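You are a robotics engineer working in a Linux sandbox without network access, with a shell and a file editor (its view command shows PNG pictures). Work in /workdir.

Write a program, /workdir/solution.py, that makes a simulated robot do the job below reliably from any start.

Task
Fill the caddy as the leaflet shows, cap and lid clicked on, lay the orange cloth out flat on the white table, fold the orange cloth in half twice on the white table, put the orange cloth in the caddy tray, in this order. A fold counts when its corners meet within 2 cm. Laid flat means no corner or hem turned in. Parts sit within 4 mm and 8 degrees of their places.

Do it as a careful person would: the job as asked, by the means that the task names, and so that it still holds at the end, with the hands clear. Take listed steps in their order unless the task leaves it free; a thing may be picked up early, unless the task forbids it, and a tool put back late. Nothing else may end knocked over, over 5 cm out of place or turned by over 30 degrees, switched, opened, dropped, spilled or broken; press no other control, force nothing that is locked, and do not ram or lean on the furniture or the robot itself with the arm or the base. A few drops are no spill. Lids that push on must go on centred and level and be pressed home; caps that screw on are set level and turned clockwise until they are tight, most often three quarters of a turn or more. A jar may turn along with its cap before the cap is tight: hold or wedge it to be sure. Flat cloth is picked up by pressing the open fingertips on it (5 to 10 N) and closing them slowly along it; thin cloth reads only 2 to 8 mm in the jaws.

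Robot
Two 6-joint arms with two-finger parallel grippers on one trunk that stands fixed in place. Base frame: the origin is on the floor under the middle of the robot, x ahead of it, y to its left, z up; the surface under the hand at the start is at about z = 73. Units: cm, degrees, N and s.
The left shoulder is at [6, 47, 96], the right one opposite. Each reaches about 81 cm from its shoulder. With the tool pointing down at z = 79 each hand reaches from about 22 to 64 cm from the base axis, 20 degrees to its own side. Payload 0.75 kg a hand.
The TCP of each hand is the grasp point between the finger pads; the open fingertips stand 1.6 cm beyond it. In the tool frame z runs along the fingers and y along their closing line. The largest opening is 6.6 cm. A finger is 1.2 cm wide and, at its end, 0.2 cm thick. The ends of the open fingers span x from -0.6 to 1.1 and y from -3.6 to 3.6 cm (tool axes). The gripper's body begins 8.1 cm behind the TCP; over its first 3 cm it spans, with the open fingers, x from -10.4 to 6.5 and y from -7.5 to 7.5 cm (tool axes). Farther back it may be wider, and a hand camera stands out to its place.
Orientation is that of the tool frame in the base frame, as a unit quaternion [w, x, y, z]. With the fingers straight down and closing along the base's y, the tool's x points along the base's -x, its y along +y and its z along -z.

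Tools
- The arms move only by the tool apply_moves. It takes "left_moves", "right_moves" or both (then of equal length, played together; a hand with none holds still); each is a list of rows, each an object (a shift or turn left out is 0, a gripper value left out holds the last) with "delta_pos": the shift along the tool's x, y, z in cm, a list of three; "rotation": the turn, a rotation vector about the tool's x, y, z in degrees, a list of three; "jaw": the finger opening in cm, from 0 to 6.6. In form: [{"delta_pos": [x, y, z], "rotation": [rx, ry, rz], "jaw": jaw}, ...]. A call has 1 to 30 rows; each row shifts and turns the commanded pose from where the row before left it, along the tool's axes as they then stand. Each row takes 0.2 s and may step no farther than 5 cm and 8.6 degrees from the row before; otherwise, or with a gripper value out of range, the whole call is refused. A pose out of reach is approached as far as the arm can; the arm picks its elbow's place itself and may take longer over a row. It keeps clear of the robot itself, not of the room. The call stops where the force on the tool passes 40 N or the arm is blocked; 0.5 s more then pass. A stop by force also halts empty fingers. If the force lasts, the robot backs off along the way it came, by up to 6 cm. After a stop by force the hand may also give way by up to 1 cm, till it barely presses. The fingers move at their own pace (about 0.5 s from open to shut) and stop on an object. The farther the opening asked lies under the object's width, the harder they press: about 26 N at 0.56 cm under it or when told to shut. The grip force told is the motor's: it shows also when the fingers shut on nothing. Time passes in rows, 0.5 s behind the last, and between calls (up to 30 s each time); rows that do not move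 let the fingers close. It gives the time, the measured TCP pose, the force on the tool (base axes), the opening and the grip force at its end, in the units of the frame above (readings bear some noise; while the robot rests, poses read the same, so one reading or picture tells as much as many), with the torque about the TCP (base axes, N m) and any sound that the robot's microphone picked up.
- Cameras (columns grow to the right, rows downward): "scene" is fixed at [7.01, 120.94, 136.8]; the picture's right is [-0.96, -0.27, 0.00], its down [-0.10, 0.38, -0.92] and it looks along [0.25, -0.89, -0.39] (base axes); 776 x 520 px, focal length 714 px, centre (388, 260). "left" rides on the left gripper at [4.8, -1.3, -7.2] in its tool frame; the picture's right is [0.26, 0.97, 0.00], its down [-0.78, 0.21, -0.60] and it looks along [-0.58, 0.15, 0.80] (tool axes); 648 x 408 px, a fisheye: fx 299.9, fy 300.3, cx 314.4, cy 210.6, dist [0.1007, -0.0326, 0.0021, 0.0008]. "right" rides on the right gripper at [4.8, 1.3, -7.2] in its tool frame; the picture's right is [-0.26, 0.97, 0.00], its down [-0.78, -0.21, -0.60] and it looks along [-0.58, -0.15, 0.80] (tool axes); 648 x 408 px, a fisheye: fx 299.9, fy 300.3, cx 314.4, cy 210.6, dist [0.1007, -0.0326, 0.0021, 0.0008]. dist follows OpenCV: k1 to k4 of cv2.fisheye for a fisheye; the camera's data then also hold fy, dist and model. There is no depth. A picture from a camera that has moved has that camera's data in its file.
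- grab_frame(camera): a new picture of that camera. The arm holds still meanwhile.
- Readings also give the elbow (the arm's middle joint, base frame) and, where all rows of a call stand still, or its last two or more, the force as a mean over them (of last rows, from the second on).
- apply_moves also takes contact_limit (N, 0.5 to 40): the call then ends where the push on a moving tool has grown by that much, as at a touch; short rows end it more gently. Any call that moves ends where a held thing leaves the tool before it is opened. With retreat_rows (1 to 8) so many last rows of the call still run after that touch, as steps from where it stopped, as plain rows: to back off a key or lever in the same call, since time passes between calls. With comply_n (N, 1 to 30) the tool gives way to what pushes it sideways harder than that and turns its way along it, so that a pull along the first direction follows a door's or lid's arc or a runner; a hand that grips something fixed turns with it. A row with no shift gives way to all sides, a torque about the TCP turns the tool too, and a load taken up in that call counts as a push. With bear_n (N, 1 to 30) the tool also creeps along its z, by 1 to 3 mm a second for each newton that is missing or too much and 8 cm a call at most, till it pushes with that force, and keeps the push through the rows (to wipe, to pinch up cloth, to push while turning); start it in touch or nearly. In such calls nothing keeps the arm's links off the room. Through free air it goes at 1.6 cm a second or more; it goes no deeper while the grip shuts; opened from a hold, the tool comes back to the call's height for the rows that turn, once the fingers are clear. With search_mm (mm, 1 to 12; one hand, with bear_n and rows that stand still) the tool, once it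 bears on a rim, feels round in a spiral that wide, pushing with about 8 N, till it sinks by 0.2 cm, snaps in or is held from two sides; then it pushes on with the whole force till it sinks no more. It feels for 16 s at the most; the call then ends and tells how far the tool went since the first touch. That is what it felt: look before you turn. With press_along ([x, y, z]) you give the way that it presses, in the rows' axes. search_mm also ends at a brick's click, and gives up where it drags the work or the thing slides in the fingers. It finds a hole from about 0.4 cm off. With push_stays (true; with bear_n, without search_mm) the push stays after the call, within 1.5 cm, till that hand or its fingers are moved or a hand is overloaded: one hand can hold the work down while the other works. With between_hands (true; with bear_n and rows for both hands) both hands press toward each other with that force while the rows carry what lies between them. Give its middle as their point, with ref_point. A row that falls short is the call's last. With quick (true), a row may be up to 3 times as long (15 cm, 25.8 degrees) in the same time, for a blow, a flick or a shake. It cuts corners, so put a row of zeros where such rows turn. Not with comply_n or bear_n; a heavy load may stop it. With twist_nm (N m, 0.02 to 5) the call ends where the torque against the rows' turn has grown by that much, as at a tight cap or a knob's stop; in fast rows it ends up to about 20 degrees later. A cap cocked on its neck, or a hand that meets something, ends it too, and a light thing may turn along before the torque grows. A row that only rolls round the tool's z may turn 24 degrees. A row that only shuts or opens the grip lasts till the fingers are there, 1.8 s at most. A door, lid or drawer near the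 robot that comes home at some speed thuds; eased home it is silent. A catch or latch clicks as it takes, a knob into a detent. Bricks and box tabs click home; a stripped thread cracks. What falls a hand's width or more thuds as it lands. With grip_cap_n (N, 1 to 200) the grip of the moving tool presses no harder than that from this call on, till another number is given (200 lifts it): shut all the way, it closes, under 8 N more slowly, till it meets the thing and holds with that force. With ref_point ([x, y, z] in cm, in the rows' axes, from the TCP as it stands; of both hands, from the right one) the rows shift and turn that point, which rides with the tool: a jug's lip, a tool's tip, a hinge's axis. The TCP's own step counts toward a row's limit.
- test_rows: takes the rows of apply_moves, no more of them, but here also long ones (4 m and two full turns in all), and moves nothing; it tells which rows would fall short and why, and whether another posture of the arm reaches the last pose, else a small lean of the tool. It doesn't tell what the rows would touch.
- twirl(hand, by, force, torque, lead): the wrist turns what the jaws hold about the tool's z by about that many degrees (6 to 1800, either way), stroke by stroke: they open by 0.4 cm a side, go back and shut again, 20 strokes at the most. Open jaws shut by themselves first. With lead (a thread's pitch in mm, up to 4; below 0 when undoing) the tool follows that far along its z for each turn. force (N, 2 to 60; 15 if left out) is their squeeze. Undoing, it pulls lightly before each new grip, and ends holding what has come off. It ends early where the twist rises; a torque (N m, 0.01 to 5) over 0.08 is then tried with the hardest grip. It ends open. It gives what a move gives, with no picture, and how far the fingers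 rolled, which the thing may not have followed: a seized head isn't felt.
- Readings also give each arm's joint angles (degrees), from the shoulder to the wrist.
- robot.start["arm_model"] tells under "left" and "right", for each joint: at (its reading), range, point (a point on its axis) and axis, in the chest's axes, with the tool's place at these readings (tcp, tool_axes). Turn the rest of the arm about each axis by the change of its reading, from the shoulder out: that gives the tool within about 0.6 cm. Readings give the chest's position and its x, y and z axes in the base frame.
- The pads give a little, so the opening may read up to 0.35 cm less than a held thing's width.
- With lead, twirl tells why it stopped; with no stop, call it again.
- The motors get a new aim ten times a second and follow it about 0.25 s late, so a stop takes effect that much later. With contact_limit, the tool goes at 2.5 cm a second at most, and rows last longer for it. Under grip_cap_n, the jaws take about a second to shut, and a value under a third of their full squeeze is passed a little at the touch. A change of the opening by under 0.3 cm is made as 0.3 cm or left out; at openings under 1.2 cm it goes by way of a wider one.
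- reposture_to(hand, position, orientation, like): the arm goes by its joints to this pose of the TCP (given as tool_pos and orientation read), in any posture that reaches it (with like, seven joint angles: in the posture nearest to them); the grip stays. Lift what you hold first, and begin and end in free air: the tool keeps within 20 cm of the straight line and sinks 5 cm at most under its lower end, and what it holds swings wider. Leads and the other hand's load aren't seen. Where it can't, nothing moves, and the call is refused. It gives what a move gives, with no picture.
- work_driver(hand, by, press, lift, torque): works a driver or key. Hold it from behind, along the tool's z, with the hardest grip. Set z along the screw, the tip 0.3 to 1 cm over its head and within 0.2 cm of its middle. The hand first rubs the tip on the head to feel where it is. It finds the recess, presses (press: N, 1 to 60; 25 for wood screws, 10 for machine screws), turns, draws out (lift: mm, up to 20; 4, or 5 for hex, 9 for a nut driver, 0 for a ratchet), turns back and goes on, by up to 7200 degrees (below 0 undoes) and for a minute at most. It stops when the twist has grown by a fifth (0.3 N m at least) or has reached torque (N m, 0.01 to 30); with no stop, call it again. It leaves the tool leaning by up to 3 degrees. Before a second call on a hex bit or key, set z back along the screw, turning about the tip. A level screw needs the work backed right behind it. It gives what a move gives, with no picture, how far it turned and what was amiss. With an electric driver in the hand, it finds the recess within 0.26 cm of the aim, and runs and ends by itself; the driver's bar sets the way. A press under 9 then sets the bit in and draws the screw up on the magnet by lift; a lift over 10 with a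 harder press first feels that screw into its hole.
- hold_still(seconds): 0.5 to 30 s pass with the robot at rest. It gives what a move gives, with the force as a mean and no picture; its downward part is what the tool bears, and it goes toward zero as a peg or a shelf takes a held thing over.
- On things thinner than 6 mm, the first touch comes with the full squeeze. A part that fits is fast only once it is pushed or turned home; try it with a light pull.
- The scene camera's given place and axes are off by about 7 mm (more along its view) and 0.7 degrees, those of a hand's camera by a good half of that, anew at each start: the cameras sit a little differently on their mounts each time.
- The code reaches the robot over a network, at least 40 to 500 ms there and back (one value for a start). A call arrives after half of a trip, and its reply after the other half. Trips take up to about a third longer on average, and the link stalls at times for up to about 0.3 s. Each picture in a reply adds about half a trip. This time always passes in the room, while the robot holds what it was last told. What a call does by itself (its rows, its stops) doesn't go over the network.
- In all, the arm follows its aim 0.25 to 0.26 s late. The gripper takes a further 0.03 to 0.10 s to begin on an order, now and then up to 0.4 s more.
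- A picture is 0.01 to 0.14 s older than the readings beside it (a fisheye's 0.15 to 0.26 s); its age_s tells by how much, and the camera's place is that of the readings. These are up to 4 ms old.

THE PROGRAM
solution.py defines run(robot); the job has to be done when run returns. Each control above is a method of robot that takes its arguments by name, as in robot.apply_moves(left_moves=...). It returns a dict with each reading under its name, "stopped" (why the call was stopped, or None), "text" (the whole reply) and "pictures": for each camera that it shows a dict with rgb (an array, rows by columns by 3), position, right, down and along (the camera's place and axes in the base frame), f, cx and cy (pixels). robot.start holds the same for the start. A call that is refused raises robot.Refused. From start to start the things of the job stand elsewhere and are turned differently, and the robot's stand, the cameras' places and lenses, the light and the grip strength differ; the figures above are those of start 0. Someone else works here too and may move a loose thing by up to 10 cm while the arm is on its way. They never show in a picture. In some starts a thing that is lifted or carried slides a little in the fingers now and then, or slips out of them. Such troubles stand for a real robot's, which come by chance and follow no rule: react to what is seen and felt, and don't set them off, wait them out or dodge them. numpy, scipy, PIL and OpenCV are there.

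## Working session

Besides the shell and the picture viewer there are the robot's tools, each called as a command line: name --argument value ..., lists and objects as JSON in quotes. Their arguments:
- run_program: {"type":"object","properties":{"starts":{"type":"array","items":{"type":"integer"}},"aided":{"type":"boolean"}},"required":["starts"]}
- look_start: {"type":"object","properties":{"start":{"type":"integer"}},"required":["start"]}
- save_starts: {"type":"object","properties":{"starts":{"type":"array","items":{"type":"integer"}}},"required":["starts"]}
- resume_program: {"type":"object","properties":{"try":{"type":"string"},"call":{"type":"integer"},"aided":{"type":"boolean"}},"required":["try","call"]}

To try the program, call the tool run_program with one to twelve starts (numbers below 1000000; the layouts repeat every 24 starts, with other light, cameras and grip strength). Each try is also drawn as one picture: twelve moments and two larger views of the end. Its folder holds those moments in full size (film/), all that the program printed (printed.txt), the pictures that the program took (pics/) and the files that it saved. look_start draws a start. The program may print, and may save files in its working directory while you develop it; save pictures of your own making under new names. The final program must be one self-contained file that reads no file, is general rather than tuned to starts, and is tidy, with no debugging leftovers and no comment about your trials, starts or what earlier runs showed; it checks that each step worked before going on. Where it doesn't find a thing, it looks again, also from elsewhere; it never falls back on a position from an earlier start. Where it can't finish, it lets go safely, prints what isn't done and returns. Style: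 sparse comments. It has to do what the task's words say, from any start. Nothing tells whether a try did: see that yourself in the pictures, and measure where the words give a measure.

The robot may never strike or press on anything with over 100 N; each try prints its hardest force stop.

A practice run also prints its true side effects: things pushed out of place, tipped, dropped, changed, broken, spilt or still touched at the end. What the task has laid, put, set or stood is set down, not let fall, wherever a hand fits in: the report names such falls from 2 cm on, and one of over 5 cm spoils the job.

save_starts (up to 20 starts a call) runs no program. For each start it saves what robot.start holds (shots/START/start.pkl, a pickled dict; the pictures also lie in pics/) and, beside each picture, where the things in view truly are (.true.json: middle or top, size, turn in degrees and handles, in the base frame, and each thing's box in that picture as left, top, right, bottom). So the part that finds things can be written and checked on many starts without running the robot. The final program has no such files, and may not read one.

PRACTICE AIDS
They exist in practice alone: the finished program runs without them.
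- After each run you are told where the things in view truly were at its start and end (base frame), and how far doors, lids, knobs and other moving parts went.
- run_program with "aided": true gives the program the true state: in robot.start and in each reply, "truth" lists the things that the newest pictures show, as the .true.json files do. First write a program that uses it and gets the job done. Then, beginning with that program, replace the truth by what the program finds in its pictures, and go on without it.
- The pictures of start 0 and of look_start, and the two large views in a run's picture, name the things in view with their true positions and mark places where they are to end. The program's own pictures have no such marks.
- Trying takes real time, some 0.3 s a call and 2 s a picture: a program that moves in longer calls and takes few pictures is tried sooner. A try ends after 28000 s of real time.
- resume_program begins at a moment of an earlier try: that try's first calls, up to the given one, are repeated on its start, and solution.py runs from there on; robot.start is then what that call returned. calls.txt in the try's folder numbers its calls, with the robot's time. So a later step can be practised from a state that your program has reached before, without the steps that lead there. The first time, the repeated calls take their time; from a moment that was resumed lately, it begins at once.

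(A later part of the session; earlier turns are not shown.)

```bash
cd /workdir && wc -l src/*.py && cat src/h_fold.py
```

```text
    80 src/a_core.py
   135 src/b_view.py
   355 src/c_models.py
   310 src/d_arm.py
   150 src/e_cell.py
   144 src/f_sheet.py
   500 src/g_cloth.py
   210 src/h_fold.py
   317 src/i_fill.py
  2201 total


# ---------------------------------------------------------------- folding it and putting it away

class Folding(Spreading):
    FOLD, TAUT, SLACK, INSET = 13.0, 12.9, 1.0, 3.6  # the fold's distance from the corners; a taut half's length

    def left_behind(self, hem):
        """Whether a layer still lies on the table beyond a hem that was just lifted."""
        out, aside = np.mgrid[3.8:7.5:0.2, -3.4:2.2:0.2]
        points = hem.arm.tip[:2] - out[..., None] * hem.inward + aside[..., None] * hem.along
        shown = Sheet.cloth_in(hem.arm.look(), np.dstack([points, np.full(out.shape, TABLE + hem.level + 0.2)]))
        self.note_step('land low', (shown > 0.42).sum() * 0.04, np.isnan(shown).sum() * 0.04)
        return (shown > 0.42).sum() * 0.2 ** 2 > 1.5

    def sighted(self, hem, target):
        """Where the corner that a hem is carried to lies now."""
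        sheet = Sheet([hem.arm.look()], level=TABLE + hem.level + 0.15 * hem.layers)
        for way, other in ((hem.inward, -hem.along), (-hem.along, hem.inward)) if sheet.found else ():
            edge = sheet.edge_from(target - 3 * way - np.arange(1.5, 4, 0.25)[:, None] * other, way)
            target = target if edge is None else target + (edge - 3) * way
        self.note_step('land %s' % hem.arm.side[0], target.round(1))
        return target

    def turn_over(self, hems, targets, out):
        """Draws hems out by a shift, then peels the cloth up till its corners come to lie on the targets.

        Gives whether they lie smooth; None if it gave up.
        """
        if not self.take(hems):
            return None
        targets, layers = [target + out for target in targets], hems[0].layers

        def poses(angle, slack, twist=0.0, risen=1.0, drawn=1.0):
            """The hands at an angle about the fold, or on their way there."""
            goals = {}
            for hem, target in zip(hems, targets):
                ahead, z = (self.TAUT - hem.depth - slack) * toward(angle)
                p = target + (hem.inset - 0.25) * hem.along + (ahead - self.FOLD) * hem.inward
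                p += (1 - risen) * (hem.pin + drawn * out - p)
                lean = min(8 + risen * (7 if len(hems) > 1 else self.LEAN * (1 - angle / 90)), 5 * (p[0] - 27) if len(hems) > 1 else 90)
                goals[hem.arm] = hem.pose(p, (0.3 * layers + z) * (0.2 + 0.8 * max(risen, 0) ** 0.8), -lean, *hem.bearing(risen, twist))
            return parted(goals, 0.7)

        def through(shares, drawn=1.0):
            way = [poses(80, 1.0, 18, risen, drawn) for risen in shares]
            self.cell.go({hem.arm: [goals[hem.arm] for goals in way] for hem in hems}, step=2.2, rest=1)
            return self.holding(hems)

        def put_back(shares):
            self.note_step('LEFT BEHIND')
            through([*shares, 0.1, 0], 0)
            self.cell.play({hem.arm: hem.combing(-1) for hem in hems})

        if layers > 1 and (not through((0, 0.15, 0.3), 0) or self.left_behind(hems[0])):
            return put_back([0.2])
        if not through((0, 0.15, 0.3, 0.6, 1)[3 * (layers > 1):]):
            return put_back([0.6, 0.3])
        for angle, slack, twist in ((45, 0.55, 8), (30, 0, 0)):
            targets = [self.sighted(hem, target) for hem, target in zip(hems, targets)]
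            self.cell.creep(poses(angle, slack, twist), 1.0)
            self.note_step('over', [tip_of(q).round(1) for q in poses(angle, slack, twist).values()])
        self.cell.creep(poses(15, 0.7 * self.SLACK), 1.0)
        landing = poses(6, self.SLACK)
        for share in (0.8, 1):
            self.cell.go({arm: [raised(arm.aim, share * min(0, tip_of(q)[2] - arm.tip[2]))] for arm, q in landing.items()}, step=0.6)
        self.note_step('down', [tip_of(q).round(1) for q in landing.values()])
        self.cell.play({hem.arm: hem.combing(1, self.SLACK) for hem in hems})
        self.note_step('released')
        self.middle = np.mean([target + SIDE / 4 * (hem.along - hem.inward) for hem, target in zip(hems, targets)], 0)
        return targets

    LEAN = 25

    def slide(self, arm, start, goal, yaw, by=0.0):
        """Stands the open fingertips on the folded cloth, slides them to a point and turns them by an angle."""
        def on_way(share, z):
            return arm.eased(tip_pose(at(start + share * (goal - start), z), yaw + share * by, 12 * toward(yaw + share * by)), 0.5)

        self.cell.park(*[other for other in self.cell.arms if other is not arm])
        arm.go(on_way(0, 90), on_way(0, TABLE + 4.5), step=4.8, jaw=6.6)
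        arm.creep(on_way(0, TABLE + 1.5), 0.9)
        arm.press(12, rest=4)
        self.note_step('slide0', arm.tip.round(1), arm.now[3:].round(1))
        z, steps = tip_of(arm.aim)[2], int(max(norm(goal - start) / 0.7, abs(by) / 6.5)) + 2
        self.cell.press({arm: arm.rows([on_way(min(1, k / steps), z) for k in range(1, steps + 2)])}, 12)
        self.cell.press({arm: arm.rows([arm.aim + np.r_[s * (goal - arm.tip[:2]), 0, 0, 0, 0] for s in (0.4, 0.8, 1.1, 1.1)])}, 12)
        self.note_step('slide1', arm.tip.round(1), arm.now[3:].round(1))
        arm.go(raised(arm.aim, 2), raised(arm.aim, 7), step=1.5)
        self.middle = goal

    def folded(self, sheet, length, slack=0.0):
        """Whether the outline is that of an evenly folded cloth."""
        a, b, c, _ = box_of(sheet)
        short, long = sorted((norm(b - a), norm(c - a)))
        self.note_step('box %.2f x %.2f fill %.3f' % (long, short, sheet.area / short / long))
        return (-2.2 - slack < long - length < 1.8 + slack and -2 - slack < short - SIDE / 2 < 1.5 + slack
                and sheet.area > 0.82 * short * long)

    def far_hems(self, sheet):
        """The far hems and the near corners of the flat cloth, if it lies well and both hands can take hold."""
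        near_right, near_left, far_right, far_left = in_order(sheet.quad()[0])
        inward = unit(near_left + near_right - far_left - far_right)
        hems = [Hem(arm, sheet, corner, arm.sign * across(inward), inward, inset=2.8)
                for arm, corner in zip(self.cell.arms, (far_left, far_right))]
        for hem in hems:
            hem.facing = heading(hem.along)
        placed = abs(sheet.middle[1] - self.centre_for(SIDE)) < 5 and sheet.middle[0] < self.front + 20
        return placed and inward[0] < -0.95 and self.plan(hems) and (hems, [near_left, near_right])

    def first_fold(self):
        hems, targets = self.lay_flat(self.far_hems)
        out = max(0.5, max(self.front + 1.5, 28) - min(target[0] for target in targets))
        corners = self.turn_over(hems, targets, -out * hems[0].inward)
        self.doubtful = corners and corners[0][0]
        smooth = corners and all(self.groom(hem.arm, corner, unit(hem.along - hem.inward), 2, 3) < 2.6
                                 for hem, corner in zip(hems, corners))
        self.note_step('FOLD1', smooth)
        return smooth

    def strip_place(self):
        """The middle of the folded cloth where the left hand can stand nearly upright at its right end."""
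        x = max(self.front + 2.5, 28.5)
        y = next((y for y in np.arange(-8, 0, 0.5) if self.left.spare(tip_pose(vec(x + self.INSET, y, TABLE - 1), 0, (4, 0))) > 1), 0)
        return vec(x + SIDE / 4, max(y - 0.5, self.right_end + 5) + SIDE / 2)

    def second_fold(self):
        """Slides the folded cloth to where the left hand can turn its right end over like a page."""
        goal, depths, slides = self.strip_place(), [3.5, 4.2, 3.2, 3.8], 0
        while depths and slides < 6:
            sheet = self.survey()
            if not self.folded(sheet, SIDE, 0.6 * bool(slides)):
                return False
            corner, target, spine, _ = box_of(sheet)
            inward, by = unit(target - corner), wrap(90 - heading(target - corner))
            hem = Hem(self.left, sheet, corner, unit(spine - corner), inward, layers=2)
            hem.facing = heading(hem.along)
            if (abs(by) < 9 + 2 * slides and target[0] > self.front and np.abs(sheet.middle - goal).max() < 4
                    and self.plan([hem]) and abs(hem.stance.pitch) + abs(hem.stance.skew) <= 12 + 4 * slides):
                short = min(1.5, self.groom(self.left, corner, unit(inward + hem.along), 2, 1, 1.0))
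                hem.wanted = self.INSET + 0.4 * short, depths.pop(0) + 0.4 * short
                corners = self.turn_over([hem], [target], vec(0, 0))
                self.note_step('FOLD2', bool(corners))
                if corners:
                    return all(self.groom(self.left, corners[0] + ahead * hem.along, unit(side * hem.along - inward), 4, 3, smooth) < 2.6
                               for ahead, side, smooth in ((0, 1, 1.0), (SIDE / 2, -1, 1.7)))
            else:
                twist = 1.25 * by + 10 * np.clip(by / 12, -1, 1) if abs(by) > 5 else 0
                self.slide(self.left, sheet.middle, goal + capped(goal - sheet.middle, 0.6), -twist / 2, twist)
                slides, self.doubtful = slides + 1, None
        return False

    def stow(self, hem, length):
        """Takes the cloth by its last fold and trails it over the tray's wall."""
        arm, inward = hem.arm, hem.inward
        self.cell.park(self.left)
        self.cell.find_caddy(arm)
        caddy = self.cell.caddy
        turned = wrap(caddy.yaw + 90 - heading(inward))
        if not self.take([hem]):
            return
        x, start = hem.inset - hem.wanted[0] + 0.5, arm.tip[:2]
        side = caddy.world([x, caddy.local(arm.tip)[1], 0])[:2] - start
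        arm.go(*[hem.pose(start - out * inward + share * side, z, 8, share * (turned - hem.stance.skew))
                 for out, z, share in ((1, 3, 0), (2, 8, 0.1), (3, 10.5, 0.6), (5, 10, 1.1))], step=2)
        self.note_step('stow up')
        end, turned = max(-6.5, 6.3 - length + hem.depth), turned - hem.stance.skew
        for ahead, z in ((min(20, caddy.local(arm.tip)[1] - 4), 7), (9, 6.5), (1, 5.5), (max(end - 1, -7), 4)):
            self.middle = arm.tip[:2] + (0, 5)
            if not self.holding([hem]):
                return
            arm.go(hem.pose(caddy.world([x, ahead, 0]), z, 25, turned, 14), step=2.2)
            self.note_step('trail')
        arm.creep(hem.pose(caddy.world([x, end, 0]), 2.4, 25, turned, 14), 0.8)
        self.note_step('stow down', caddy.local(arm.tip))
        self.let_go([hem], -toward(caddy.yaw + 90) / 2)

    def in_tray(self):
        """The cloth's outline if it lies in the tray."""
        view = self.cell.look_from(self.right, self.right.viewing(self.cell.caddy.origin, 32, 0))
        sheet, caddy = Sheet([view], level=TABLE + 1.2), self.cell.caddy.seen_in(view, 1.5, 0.7)
        caddy = caddy if caddy and caddy.share > 0.5 else self.cell.caddy
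        if sheet.found:
            outline, self.middle = (sheet.outline - caddy.origin[:2]) @ caddy.R[:2, :2], sheet.middle
            self.note_step('landed in tray', outline.min(0), outline.max(0), caddy.share if caddy is not self.cell.caddy else 0)
            return sheet if np.abs(outline).max() < Caddy.HALF + 1 else None

    def put_away(self):
        for attempt in range(6):
            sheet = self.survey()
            if not self.folded(sheet, SIDE / 2, 0.4):
                return False
            corner, loose, other, _ = box_of(sheet)
            hem = Hem(self.right, sheet, corner, unit(other - corner), unit(loose - corner), 0, 4, inset=norm(other - corner) / 2, depth=3.0)
            hem.facing = heading(hem.along)
            if self.plan([hem]) and abs(hem.stance.pitch) + abs(hem.stance.skew) <= 16 + 8 * attempt:
                self.stow(hem, norm(loose - corner))
                sheet = self.in_tray()
                if sheet:
                    return self.folded(sheet, SIDE / 2, 1.5)
            else:
                goal = vec(max(self.front + 9.5, 35), max(self.right_end + 12, 2))
                self.slide(self.left, sheet.middle, goal, 0)
        return False

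    def finish(self):
        for _ in range(10):
            if self.first_fold() and self.second_fold() and self.put_away():
                return
        raise Trouble('the cloth would not fold evenly')
```

```bash
cd /workdir && cat src/g_cloth.py
```

```text
# ---------------------------------------------------------------- taking hold of the cloth

Stance = collections.namedtuple('Stance', 'cost q shut skew pitch opening')


class Grip:
    """A hand's hold near a corner of the cloth. along leads from the corner along an edge, inward away from that edge.

    skew is how far the fingers' closing line is turned for the sake of reach, spin how far the cloth is turned once lifted.
    """

    def __init__(self, arm, sheet, corner, along, inward, spin=0.0, layers=1):
        self.arm, self.sheet, self.corner, self.along, self.inward = arm, sheet, corner, along, inward
        self.spin, self.layers, self.stance, self.facing = spin, layers, None, -45 * arm.sign

    def follow(self, sheet, within):
        if sheet.found:
            seen = sheet.corner_near(self.corner, within)
            self.sheet, self.corner = sheet, seen.p if seen else self.corner

    def stances(self, balls, front, attempt):
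        """Poses on the table that are within reach and clear of the balls, near the one chosen before if there is one."""
        arm, stances = self.arm, []
        balls = sunk(balls[np.linalg.norm(balls[:, :2] - self.corner, axis=1) < 28], 0, 4)
        spare, room = (0.4, 0.5) if self.stance else (1.0, 0.9)
        for skew in self.SKEWS:
            closing = self.closing() + skew
            middle, opening, misfit = self.place(toward(closing), attempt)
            if misfit > 7 or middle[0] - opening / 2 * abs(toward(closing)[0]) < front + 0.3:
                continue
            for yaw in (arm.yaw_at(middle, closing + s) for s in (-90, 90)):
                twist = abs(self.hanging_yaw(yaw, skew) - self.facing)
                if twist > 150 or self.stance and abs(yaw - self.stance.q[3]) > 35:
                    continue
                for pitch in range(-36, 37, 4):
                    q, shut = (tip_pose(at(middle + shift * toward(closing), TABLE), yaw, pitch * toward(yaw) + roll * toward(closing))
                               for shift, roll in ((0, self.roll(opening, attempt)),
                                                   (self.pull(opening), self.roll(0, attempt) + self.DEFLECTION)))
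                    if (all(arm.spare(raised(p, -1)) > spare for p in (q, shut))
                            and min(clearance(q, opening, balls), clearance(shut, 0, balls)) > room):
                        stances.append(Stance(misfit + 0.025 * abs(pitch) + 0.02 * abs(skew) + 0.006 * twist,
                                              q, shut, skew, pitch, opening))
        return stances

    def hanging_yaw(self, yaw, skew):
        return yaw + self.spin

    def line(self):
        return toward(self.closing() + self.stance.skew)

    def rolled(self, q, by, shift=0.0):
        return tip_pose(tip_of(q) + at(shift * self.line(), 0), q[3], q[4:] + by * self.line())

    def roll(self, gap, attempt):
        return 0.0

    def pull(self, opening):
        return 0.0

    def pinned(self):
        return None

    def shutting(self, shares, attempt):
        """Rows that narrow the opening to shares of what it is."""
        arm, q = self.arm, self.arm.aim
        actual = (arm.now[4:] - self.stance.pitch * toward(self.stance.q[3])) @ self.line()
        poses = [self.rolled(q, self.roll(arm.gap * s, attempt) + self.DEFLECTION * (1 - s) - actual, self.pull(arm.gap) * (1 - s))
                 for s in shares]
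        return [dict(row, jaw=float(arm.gap * s)) for row, s in zip(arm.rows(poses), shares)]

    def chewing(self):
        """Rows that twist the shut fingers to and fro, which flattens a stiff roll of cloth between them."""
        q = self.arm.aim
        return self.arm.rows([tip_pose(tip_of(q), q[3] + by, q[4:]) for by in (8, 16, 8, 0, -8, -16, -8, 0, 0)], 0)


class Pinch(Grip):
    """Both fingertips stand on the cloth, at least a margin inside its outline, and gather its top layer."""
    SKEWS, FORCE, PARTING, DEFLECTION = range(-90, 90, 15), 8, 4.5, 0

    def __init__(self, *args, margin=0.7, **more):
        super().__init__(*args, **more)
        self.margin = margin

    def closing(self):
        return heading(self.along)

    def place(self, line, attempt):
        opening = 4.0 + 0.5 * attempt
        middles = self.corner + np.moveaxis(np.mgrid[-9:9.1:0.25, -9:9.1:0.25], 0, -1).reshape(-1, 2)
        inside = np.min([self.sheet.depth(middles + s * (opening / 2 + 0.1) * line + t * across(line))
                         for s in (-1, 1) for t in (-0.5, 0.5)], axis=0)
        costs = np.linalg.norm(middles - self.corner - self.along, axis=1) + 5 * np.maximum(self.margin + 0.2 * attempt - inside, 0)
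        return middles[costs.argmin()], opening, costs.min() - 1.5 * (self.margin - 0.7)


class Hem(Grip):
    """One finger pins the cloth while the other, on the table, pushes its edge up between them."""
    SKEWS, FORCE, PARTING, DEFLECTION, THICK, MARGIN = range(-40, 41, 10), 14, 1.7, 2, 0.11, 1.0

    def __init__(self, *args, inset=1.7, depth=2.3, **more):
        super().__init__(*args, **more)
        self.wanted, self.inset, self.depth, self.level, self.pin = (inset, depth), inset, depth, 0.0, None

    def closing(self):
        return heading(self.inward)

    def hanging_yaw(self, yaw, skew):
        return yaw - skew + self.spin

    def roll(self, gap, attempt):
        """The lean that keeps the outer finger on the table while the inner one stands on the cloth."""
        return min(7.0, math.degrees(self.THICK * self.layers / max(gap, 1.6))) + (0, -1.5, 2)[attempt]

    def pull(self, opening):
        """How far the hand moves inward as it shuts. More than keeps the inner finger still takes the lower layers too."""
        return opening * {1: 0.5, 2: 0.6, 4: 0.72}[self.layers]

    def to_edge(self, pin, line):
        steps = np.arange(0, 6, 0.05)
        inside = np.max([self.sheet.depth(pin - steps[:, None] * line + t * across(line)) for t in (-0.6, 0, 0.6)], 0)
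        return steps[np.argmax(np.r_[inside[:-1] < 0, True])]

    def place(self, line, attempt):
        inset, depth = self.wanted
        pins = self.corner + depth * self.inward + np.arange(inset, inset + 5, 0.2)[:, None] * self.along
        k = int(np.argmax(self.sheet.depth(pins) > 1.0))
        opening = self.to_edge(pins[k], line) + self.MARGIN
        return pins[k] - opening / 2 * line, opening, 2 + 0.2 * k if 2.4 < opening < 6.3 else math.inf

    def pinned(self):
        """Notes which point of the cloth the inner finger stands on. Gives the shift that the hand needs, if any."""
        arm, line, opening = self.arm, self.line(), self.stance.opening
        self.level = 0.6 * (arm.tip[2] - TABLE - 0.1 * self.layers)
        self.follow(Sheet(*self.sheet.groups, [arm.look()], level=arm.tip[2]), 1.5)
        self.pin = arm.tip[:2] + opening / 2 * line
        self.depth, self.inset = (self.pin - self.corner) @ self.inward, (self.pin - self.corner) @ self.along
        margin, aside = opening - self.to_edge(self.pin, line), max(self.wanted[0] - self.inset, 0)
        self.margin_note = margin
        if abs(margin - self.MARGIN) > 0.75 or aside > 0.7:
            return capped((margin - self.MARGIN) * line + aside * self.along, 1.5)

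    def bearing(self, share, twist):
        """The turn and the pitch on the way over. The twist brings the target into the camera's view."""
        turned = twist * np.sign(across(self.along) @ self.inward) - self.stance.skew
        return share * turned, self.stance.pitch + share * (6 * (self.layers == 1) - self.stance.pitch)

    def combing(self, sign, more=0.0):
        """Rows that let a hem go and comb it down with one finger, inward or, with a negative sign, outward."""
        q, stroke = self.arm.aim, (self.depth + 1.5 + more) / 3.8 * (sign * self.inward - 0.2 * self.along)
        upright = (q[4:] @ toward(q[3])) * toward(q[3])
        way = (0, 0, 1), (0.2, 0, 1.8), (0.7, 0, 3), (1.3, 0, 4.2), (2, 0, 4.2), (2.7, 0, 4.2), (3.4, 0, 4.2), (3.8, 1, 4.2), (3.8, 4, 4.2)
        poses = [tip_pose(tip_of(q) + at(ahead * stroke, up), q[3], q[4:] + min(1, k / 4) * (upright - q[4:]))
                 for k, (ahead, up, _) in enumerate(way)]
        return [dict(row, jaw=float(gap)) for row, (_, _, gap) in zip(self.arm.rows([self.arm.eased(q, 0.3) for q in poses]), way)]

    def pose(self, p, z, lean, turned=0.0, pitch=None):
        """The hand over a point, leaned inward and turned from the way it took hold, and pitched as the reach asks."""
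        yaw, line = self.stance.q[3] + turned, toward(self.closing() + self.stance.skew + turned)
        wanted = self.stance.pitch if pitch is None else pitch
        poses = [tip_pose(at(p, TABLE + self.level + z), yaw, lean * line + pitch * toward(yaw))
                 for pitch in sorted(range(-40, 41, 2), key=lambda pitch: abs(pitch - wanted))]
        return next((q for q in poses if self.arm.spare(q) > 0.7), max(poses, key=self.arm.spare))


class Wipe(Grip):
    """One finger pins the cloth some way inward of a point while the other, opening just above it, strokes over that point."""
    SKEWS, FORCE, DEFLECTION = range(-30, 31, 15), 8, 0

    def __init__(self, arm, point, inward):
        super().__init__(arm, None, point, None, inward)

    def closing(self):
        return heading(self.inward)

    def place(self, line, attempt):
        return self.corner + 1.2 * line, 6.2, 0

    def stances(self, balls, front, attempt):
        self.facing = self.arm.aim[3]
        return super().stances(balls, front - 4, attempt)

    def roll(self, gap, attempt):
        return -4.0

    def pull(self, opening):
        return opening / 2 - 0.3

    def opening(self):
        actual = (self.arm.now[4:] - self.stance.pitch * toward(self.stance.q[3])) @ self.line()
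        gaps = np.r_[np.linspace(0.6, self.stance.opening, 9), self.stance.opening]
        poses = [self.rolled(self.arm.aim, self.roll(gap, 0) - actual, -self.pull(gap)) for gap in gaps]
        return [dict(row, jaw=float(gap)) for row, gap in zip(self.arm.rows(poses), gaps)]


class Handling:
    def __init__(self, cell):
        self.cell, self.left, self.right = cell, cell.left, cell.right
        self.middle, self.front = vec(46, cell.caddy.origin[1] + 26), None

    def survey(self):
        """The cloth's outline from high up, with both hands clear of it."""
        for attempt in range(4):
            target = at(np.clip(self.middle, (36, -14), (50, 14)), TABLE)
            self.cell.go({arm: [raised(arm.aim, max(0, 82 - arm.aim[2])), arm.viewing(target, 48, -85 * arm.sign, (0, -7 * arm.sign))]
                          for arm in self.cell.arms}, step=4.8, jaw=6.6, rest=1)
            self.views = [[self.right.look()]]
            sheet = Sheet(*self.views)
            if not sheet.whole or self.front is None:
                self.views.insert(0, [self.left.look()])
                sheet = Sheet(*self.views)
            if self.front is None:
                self.front, _, self.right_end, self.left_end = self.cell.free_table(sum(self.views, self.cell.views))
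            if sheet.found and (sheet.whole or attempt):
                self.middle = sheet.middle
                return sheet
            self.middle = sheet.middle if sheet.found else vec(40, (-14, 14, 0, 0)[attempt])
        raise Trouble('the cloth was not found')

    def plan(self, grips, held=(), attempt=0):
        """Chooses the grips' stances so that the hands also keep clear of each other. Tells whether there are any."""
        balls, options = np.vstack([self.cell.obstacles()] + [hand_balls(grip.arm.now) for grip in held]), []
        for grip in grips:
            options.append(grip.stances(balls, self.front, attempt))
            if not options[-1]:
                return False
        costs = sum(np.ix_(*[[stance.cost for stance in stances] for stances in options]))
        if len(grips) > 1:
            opened = np.array([sunk(hand_balls(stance.q), -3, 0, 3) for stance in options[1]])
            shut = np.array([hand_balls(stance.shut) for stance in options[1]])
            room = np.array([np.minimum(clearance(stance.q, stance.opening, opened), clearance(stance.shut, 0, shut))
                             for stance in options[0]])
            costs = costs + np.where(room > 0.5, 0.5 * np.maximum(2 - room, 0), math.inf)
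        if costs.min() == math.inf:
            return False
        for grip, stances, k in zip(grips, options, np.unravel_index(costs.argmin(), costs.shape)):
            grip.stance = stances[k]
        return True

    def hover(self, grips):
        ways = {}
        for grip in grips:
            over = grip.arm.eased(raised(grip.stance.q, 7))
            ways[grip.arm] = [grip.arm.eased(raised(over, np.clip(grip.arm.aim[2] - over[2], 0, 9))), over]
        self.cell.go(ways, step=4.8, jaw=4.5, rest=1)

    def close(self, grips, attempt):
        """Stands the open fingertips down, presses and shuts them slowly, with all hands at once."""
        cell = self.cell
        poses = {grip.arm: grip.stance.q for grip in grips}
        cell.go({arm: [raised(q, 3.2)] for arm, q in poses.items()}, jaw={grip.arm: grip.stance.opening for grip in grips})
        cell.creep({arm: raised(q, 0.9) for arm, q in poses.items()}, 0.7, False)
        for grip in grips:
            for tries_left in (2, 1, 0):
                grip.arm.press(grip.FORCE + attempt, rest=4)
                shift = grip.pinned()
                if shift is None or not tries_left:
                    break
                self.note_step('repin', shift, grip.margin_note)
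                q = tip_pose(grip.arm.tip + at(shift, 0), grip.stance.q[3], grip.stance.q[4:])
                grip.arm.creep(raised(grip.arm.now, 1.2), 0.7, False)
                grip.arm.creep(raised(q, 1.2), 0.7, False)
                grip.arm.creep(raised(q, 0.2), 0.5, False)
        for _ in range(3):
            shares = np.r_[np.linspace(1, 0, int(max(arm.gap for arm in poses) / 0.45) + 2)[1:], 0, 0]
            stopped = cell.press({grip.arm: grip.shutting(shares, attempt) for grip in grips},
                                 float(np.mean([grip.FORCE for grip in grips])) + attempt)
            if stopped in (None, 'out of reach'):
                break
        if stopped:
            cell.play({arm: [{'jaw': 0.0}] * 3 for arm in poses})
        thick = [grip for grip in grips if grip.arm.gap > 0.42 and grip.layers < 4]
        if thick:
            self.note_step('chew')
        if thick and cell.press({grip.arm: grip.chewing() for grip in thick}, 6):
            cell.play({arm: [{'jaw': 0.0}] * 2 for arm in poses})

    def wipe(self, arm, point, inward):
        grip = Wipe(arm, point, inward)
        if self.plan([grip]):
            start = grip.stance.shut
            arm.go(arm.eased(raised(start, np.clip(arm.aim[2] - start[2], 4, 16))), raised(start, 3.5), step=4.8, jaw=0.6)
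            arm.creep(raised(start, 1), 0.7, False)
            arm.press(grip.FORCE, rest=5)
            self.note_step('wipe0', point.round(1), grip.stance.skew, grip.stance.pitch)
            self.cell.press({arm: grip.opening()}, grip.FORCE)
            arm.go(raised(arm.aim, 2), raised(arm.aim, 5), step=2)
        else:
            self.note_step('no wipe')

    def groom(self, arm, corner, inward, layers, rounds, smooth=0.6):
        """Strokes the top layer out toward a corner till it lies smooth. Gives how far in it is still creased."""
        self.cell.park(*[other for other in self.cell.arms if other is not arm])
        for k in range(rounds + 1):
            arm.go(raised(arm.aim, max(0, TABLE + 6 - arm.tip[2])),
                   arm.eased(arm.viewing(at(corner + 3 * inward, TABLE), 21, -45 * arm.sign)), step=4.8, jaw=6.6, rest=1)
            sheet = Sheet([arm.look()], level=TABLE + 0.1 + 0.12 * layers)
            if not sheet.found:
                return SIDE
            seen = sheet.corner_near(corner, 2.5)
            corner = seen.p if seen and abs(seen.angle - 90) < 20 else corner
            creased = sheet.creased(corner, inward)
            self.note_step('landed %s %d' % (arm.side[0], k), corner.round(1), bool(seen), 'creased', creased)
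            if k == rounds or creased < (1.4 if k else smooth):
                return creased
            way = toward(heading(inward) + (0, 20, -20)[k])
            for back in np.arange(math.ceil(max(0, 1.414 * creased - 3.3) / 3.3), -1, -1) * 3.3:
                self.wipe(arm, corner + back * way, way)

    def take(self, grips):
        """Looks closely and takes hold; a hand that misses tries again. Tells whether all hands hold the cloth."""
        held, empty = [], grips
        for attempt in range(3):
            self.hover(empty)
            expected = [grip.corner for grip in empty]
            for grip in empty:
                grip.follow(Sheet(*self.views, [grip.arm.look()], level=TABLE + 0.15 * grip.layers), 3.0)
            moved = max(norm(grip.corner - corner) for grip, corner in zip(empty, expected))
            if not self.plan(empty, held, attempt):
                self.note_step('no plan' if attempt or moved > 1.8 else 'old plan', moved)
                if attempt or moved > 1.8:
                    break
            self.close(empty, attempt)
            for grip in empty:
                self.note_grasp(grip, attempt)
            held = [grip for grip in grips if 0.07 < grip.arm.gap < 1.6]
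            empty = [grip for grip in grips if grip not in held]
            if not empty:
                return True
            self.cell.go({grip.arm: [raised(grip.arm.aim, 2)] for grip in empty}, jaw=2.0)
        self.let_go(held, vec(0, 0))
        return False

    def holding(self, grips):
        return all(grip.arm.gap > 0.07 for grip in grips)

    def let_go(self, grips, away):
        """Opens a little and draws the fingers back along themselves, then up."""
        if grips:
            self.cell.play({grip.arm: [{'jaw': float(j), 'delta_pos': [0, 0, -0.002]} for j in np.linspace(1, grip.PARTING, 3)]
                            for grip in grips})
            self.cell.go({grip.arm: [raised(grip.arm.aim + np.r_[at(out * away, 0) - back * axes(grip.arm.aim)[:, 2], 0, 0, 0], up)
                                     for back, out, up in ((1, 0.9, 0), (2.5, 1.5, 0.5), (2.5, 1.5, 4.5))] for grip in grips}, step=1.5)

    def note_grasp(self, *a):
        pass

    def note_step(self, *a):
        pass


# ---------------------------------------------------------------- laying it out

class Spreading(Handling):
    def __init__(self, cell):
        super().__init__(cell)
        self.doubtful, self.hems_only, self.lifts, self.chance = None, False, 0, np.random.default_rng(1)

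    def centre_for(self, width):
        """Where along the table a cloth of some width is within both hands' reach and clear of other things."""
        low, high = self.right_end + width / 2 + (6.5 if width < 31 else 9), self.left_end - width / 2 - 4
        return float(np.clip(1, low, high)) if low < high else (low + high) / 2

    def pairs(self, sheet, daring, stuck=False):
        """Grips for both hands to lift the cloth by, the likeliest first."""
        options, share = [], sheet.area / SIDE ** 2
        for a, b in itertools.permutations(sheet.corners, 2):
            length, line, edge = norm(b.p - a.p), unit(b.p - a.p), sheet.between(a, b)
            stray = np.abs((edge - a.p) @ across(line)).max()
            doubtful = self.doubtful is not None and max(abs(c.p[0] - self.doubtful) for c in (a, b)) < 6
            if share > 0.4 and 16 < length < SIDE + 2.5 and stray < 2.5 and len(edge) * sheet.STEP < 1.3 * length:
                score = (2 + (0.15 if share > 0.62 else 0.04) * min(length - 26, 0) + 0.4 * (a.trueness + b.trueness)
                         - 0.1 * stray - (0.35 if share > 0.62 else 1) * doubtful)
                ends = [(a, line, across(line)), (b, -line, across(line))]
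            elif length > 11 and a.index < b.index:
                score = (length / 40 - 0.35 * doubtful
                         + sum(0.2 * np.clip((130 - c.angle) / 40, 0, 1) - 0.06 * min(c.blunt, 2) for c in (a, b)))
                ends = [(c, c.sides[0], across(c.sides[0])) if c.runs[0] > c.runs[1] else (c, c.sides[1], -across(c.sides[1]))
                        for c in (a, b)]
            else:
                continue
            options.append((score + 0.15 * abs(line[1]) + daring * self.chance.normal(), ends))

        def grip(arm, hems, spin, corner, *ways):
            if hems and (self.hems_only or share > 0.62 and corner.trueness > 0.3):
                return Hem(arm, sheet, corner.p, *ways, spin)
            return Pinch(arm, sheet, corner.p, *ways, spin, margin=3.0 if stuck and corner.angle > 70 else 0.7)

        choices = [(score + hems * (0.6 if share > 0.9 else 0.01), hems, sorted(ends, key=lambda end: -end[0].p[1]))
                   for score, ends in sorted(options, key=lambda option: -option[0])[:8]
                   for hems in {False, self.hems_only or share > 0.62}]
        for _, hems, ends in sorted(choices, key=lambda choice: -choice[0]):
            for a, b in (ends, ends[::-1]):
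                spin = wrap(90 - heading(a[0].p - b[0].p))
                if abs(spin) < 105:
                    yield [grip(arm, hems, spin, *end) for arm, end in zip(self.cell.arms, (a, b))]

    def abreast(self, grips, span, x, z):
        """Poses of both hands that hold the cloth across the table, leaned apart as far as they need to be."""
        y = self.centre_for(span + 3.5)
        return parted({g.arm: g.arm.tip_at(vec(x, y + g.arm.sign * span / 2, TABLE + z), g.hanging_yaw(g.stance.q[3], g.stance.skew))
                       for g in grips}, 2)

    def carry(self, grips, span, way, step=3.0):
        poses = [self.abreast(grips, span, self.front + x, z) for x, z in way]
        return self.cell.go({grip.arm: [p[grip.arm] for p in poses] for grip in grips}, step) is None and self.holding(grips)

    def lift(self, grips, span):
        """Raises both hands and turns them about their middle till they are abreast."""
        goals, start = self.abreast(grips, span, self.front + 7, 30), (self.left.tip + self.right.tip) / 2
        shift, ways = sum(map(tip_of, goals.values())) / 2 - start, {}
        for grip in grips:
            q, ways[grip.arm] = grip.arm.aim, []
            for share, z in ((0, 8), (0.25, 18), (0.5, 24), (0.75, 28)):
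                R = turn([0, 0, share * grip.spin])
                tip = at(start + share * shift + R @ (grip.arm.tip - start), grip.arm.tip[2] + z)
                ways[grip.arm].append(tip_pose(tip, q[3] + share * grip.spin, R[:2, :2] @ q[4:]))
            ways[grip.arm].append(goals[grip.arm])
        self.cell.go(ways)

    def spread(self, grips):
        """Lifts the cloth, draws it taut, and trails it over the table's edge, which wipes it smooth."""
        span = norm((self.left.tip - self.right.tip)[:2]) - 0.5
        self.lift(grips, span)
        while span < 35 and self.holding(grips):
            wanted = span + 2.2
            self.carry(grips, wanted, [(7, 30)])
            span = min(wanted, norm(self.left.tip - self.right.tip) + 0.5)
            if wanted - span > 0.7:
                span -= 1.1
                break
        self.note_step('taut', span)
        end = np.interp(span, (28, 32), (SIDE - 0.6, 22))
        if self.holding(grips) and self.carry(grips, span, [(-4, 30), (-4, 30), (-4, 30), (-4, 13)], 2.5):
            self.note_step('hang')
            self.carry(grips, span, [(8, 10), (end - 8, 5.5), (end - 2.5, 2), (end, 0.8)])
            self.note_step('laid')
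        else:
            self.carry(grips, span, [(4, 28), (end - 4, 1)])
        self.doubtful, self.middle = self.front + end, vec(self.front + 16, self.centre_for(span + 3.5))
        self.let_go(grips, vec(1, 0))

    def shake_out(self, sheet):
        """Lifts the cloth by one corner and trails it across the middle of the table."""
        corners = sorted(sheet.corners, key=lambda c: c.angle + 15 * self.chance.normal())
        grips = [(Hem if self.hems_only else Pinch)(arm, sheet, c.p, c.sides[0], across(c.sides[0]))
                 for c in corners for arm in sorted(self.cell.arms, key=lambda arm: -arm.sign * c.p[1])]
        grip = next((grip for grip in grips if self.plan([grip])), None)
        if grip is None:
            return False
        arm, y = grip.arm, self.centre_for(36)
        self.cell.park(*[other for other in self.cell.arms if other is not arm])
        if not self.take([grip]):
            return False
        way = [arm.tip_at(vec(self.front + x, y + arm.sign * side, TABLE + z))
               for x, side, z in ((17, -8, 38), (17, -6, 31), (15, 7, 17), (14, 14, 4), (14, 15, 0.6))]
        arm.go(raised(arm.aim, 8), raised(arm.aim, 22), *way)
        self.let_go([grip], vec(0, arm.sign))
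        self.doubtful, self.middle = None, vec(self.front + 15, y)
        return True

    def is_flat(self, sheet, slack=0.0):
        corners, stray = sheet.quad()
        if stray > 1.5 + slack or sheet.area < (0.96 - 0.05 * slack) * SIDE ** 2:
            return False
        sides, diagonals = (np.linalg.norm(corners - np.roll(corners, k, 0), axis=1) for k in (1, 2))
        return (sides.min() > SIDE - 1.9 - slack and diagonals.min() > 1.414 * SIDE - 2.4 - slack
                and corners[:, 0].min() > self.front - 1.2)

    def tidied(self, sheet):
        """A cloth that lies nearly flat, with its corners stroked out."""
        if sheet.quad()[1] > 3 or sheet.area < 0.88 * SIDE ** 2:
            return sheet
        near_right, near_left, far_right, far_left = box_of(sheet)
        for arm, corner in ((self.left, far_left), (self.left, near_left), (self.right, near_right), (self.right, far_right)):
            self.groom(arm, corner, unit(sheet.middle - corner), 1, 2)
        return self.survey()

    def lay_flat(self, ready):
        """Lifts and lays the cloth till it lies flat and ready(sheet) gives something, which is returned."""
        areas = []
        for lift in range(30 - self.lifts):
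            sheet = self.tidied(self.survey())
            areas.append(sheet.area / SIDE ** 2)
            result = self.is_flat(sheet, min(0.4, 0.2 * sum(area > 0.9 for area in areas[:-1]))) and ready(sheet)
            if result:
                return result
            self.lifts += 1
            stuck = len(areas) > 2 and 0.42 < min(areas[-3:]) and max(areas[-3:]) < 0.56
            grips = next((pair for pair in self.pairs(sheet, min(0.03 * lift, 0.3), stuck) if self.plan(pair)), None)
            if grips and self.take(grips):
                self.spread(grips)
                areas, self.hems_only = [] if stuck else areas, False
            elif not grips and self.shake_out(sheet):
                self.hems_only = False
            else:
                self.hems_only = not self.hems_only
        raise Trouble('the cloth would not lie flat')
```

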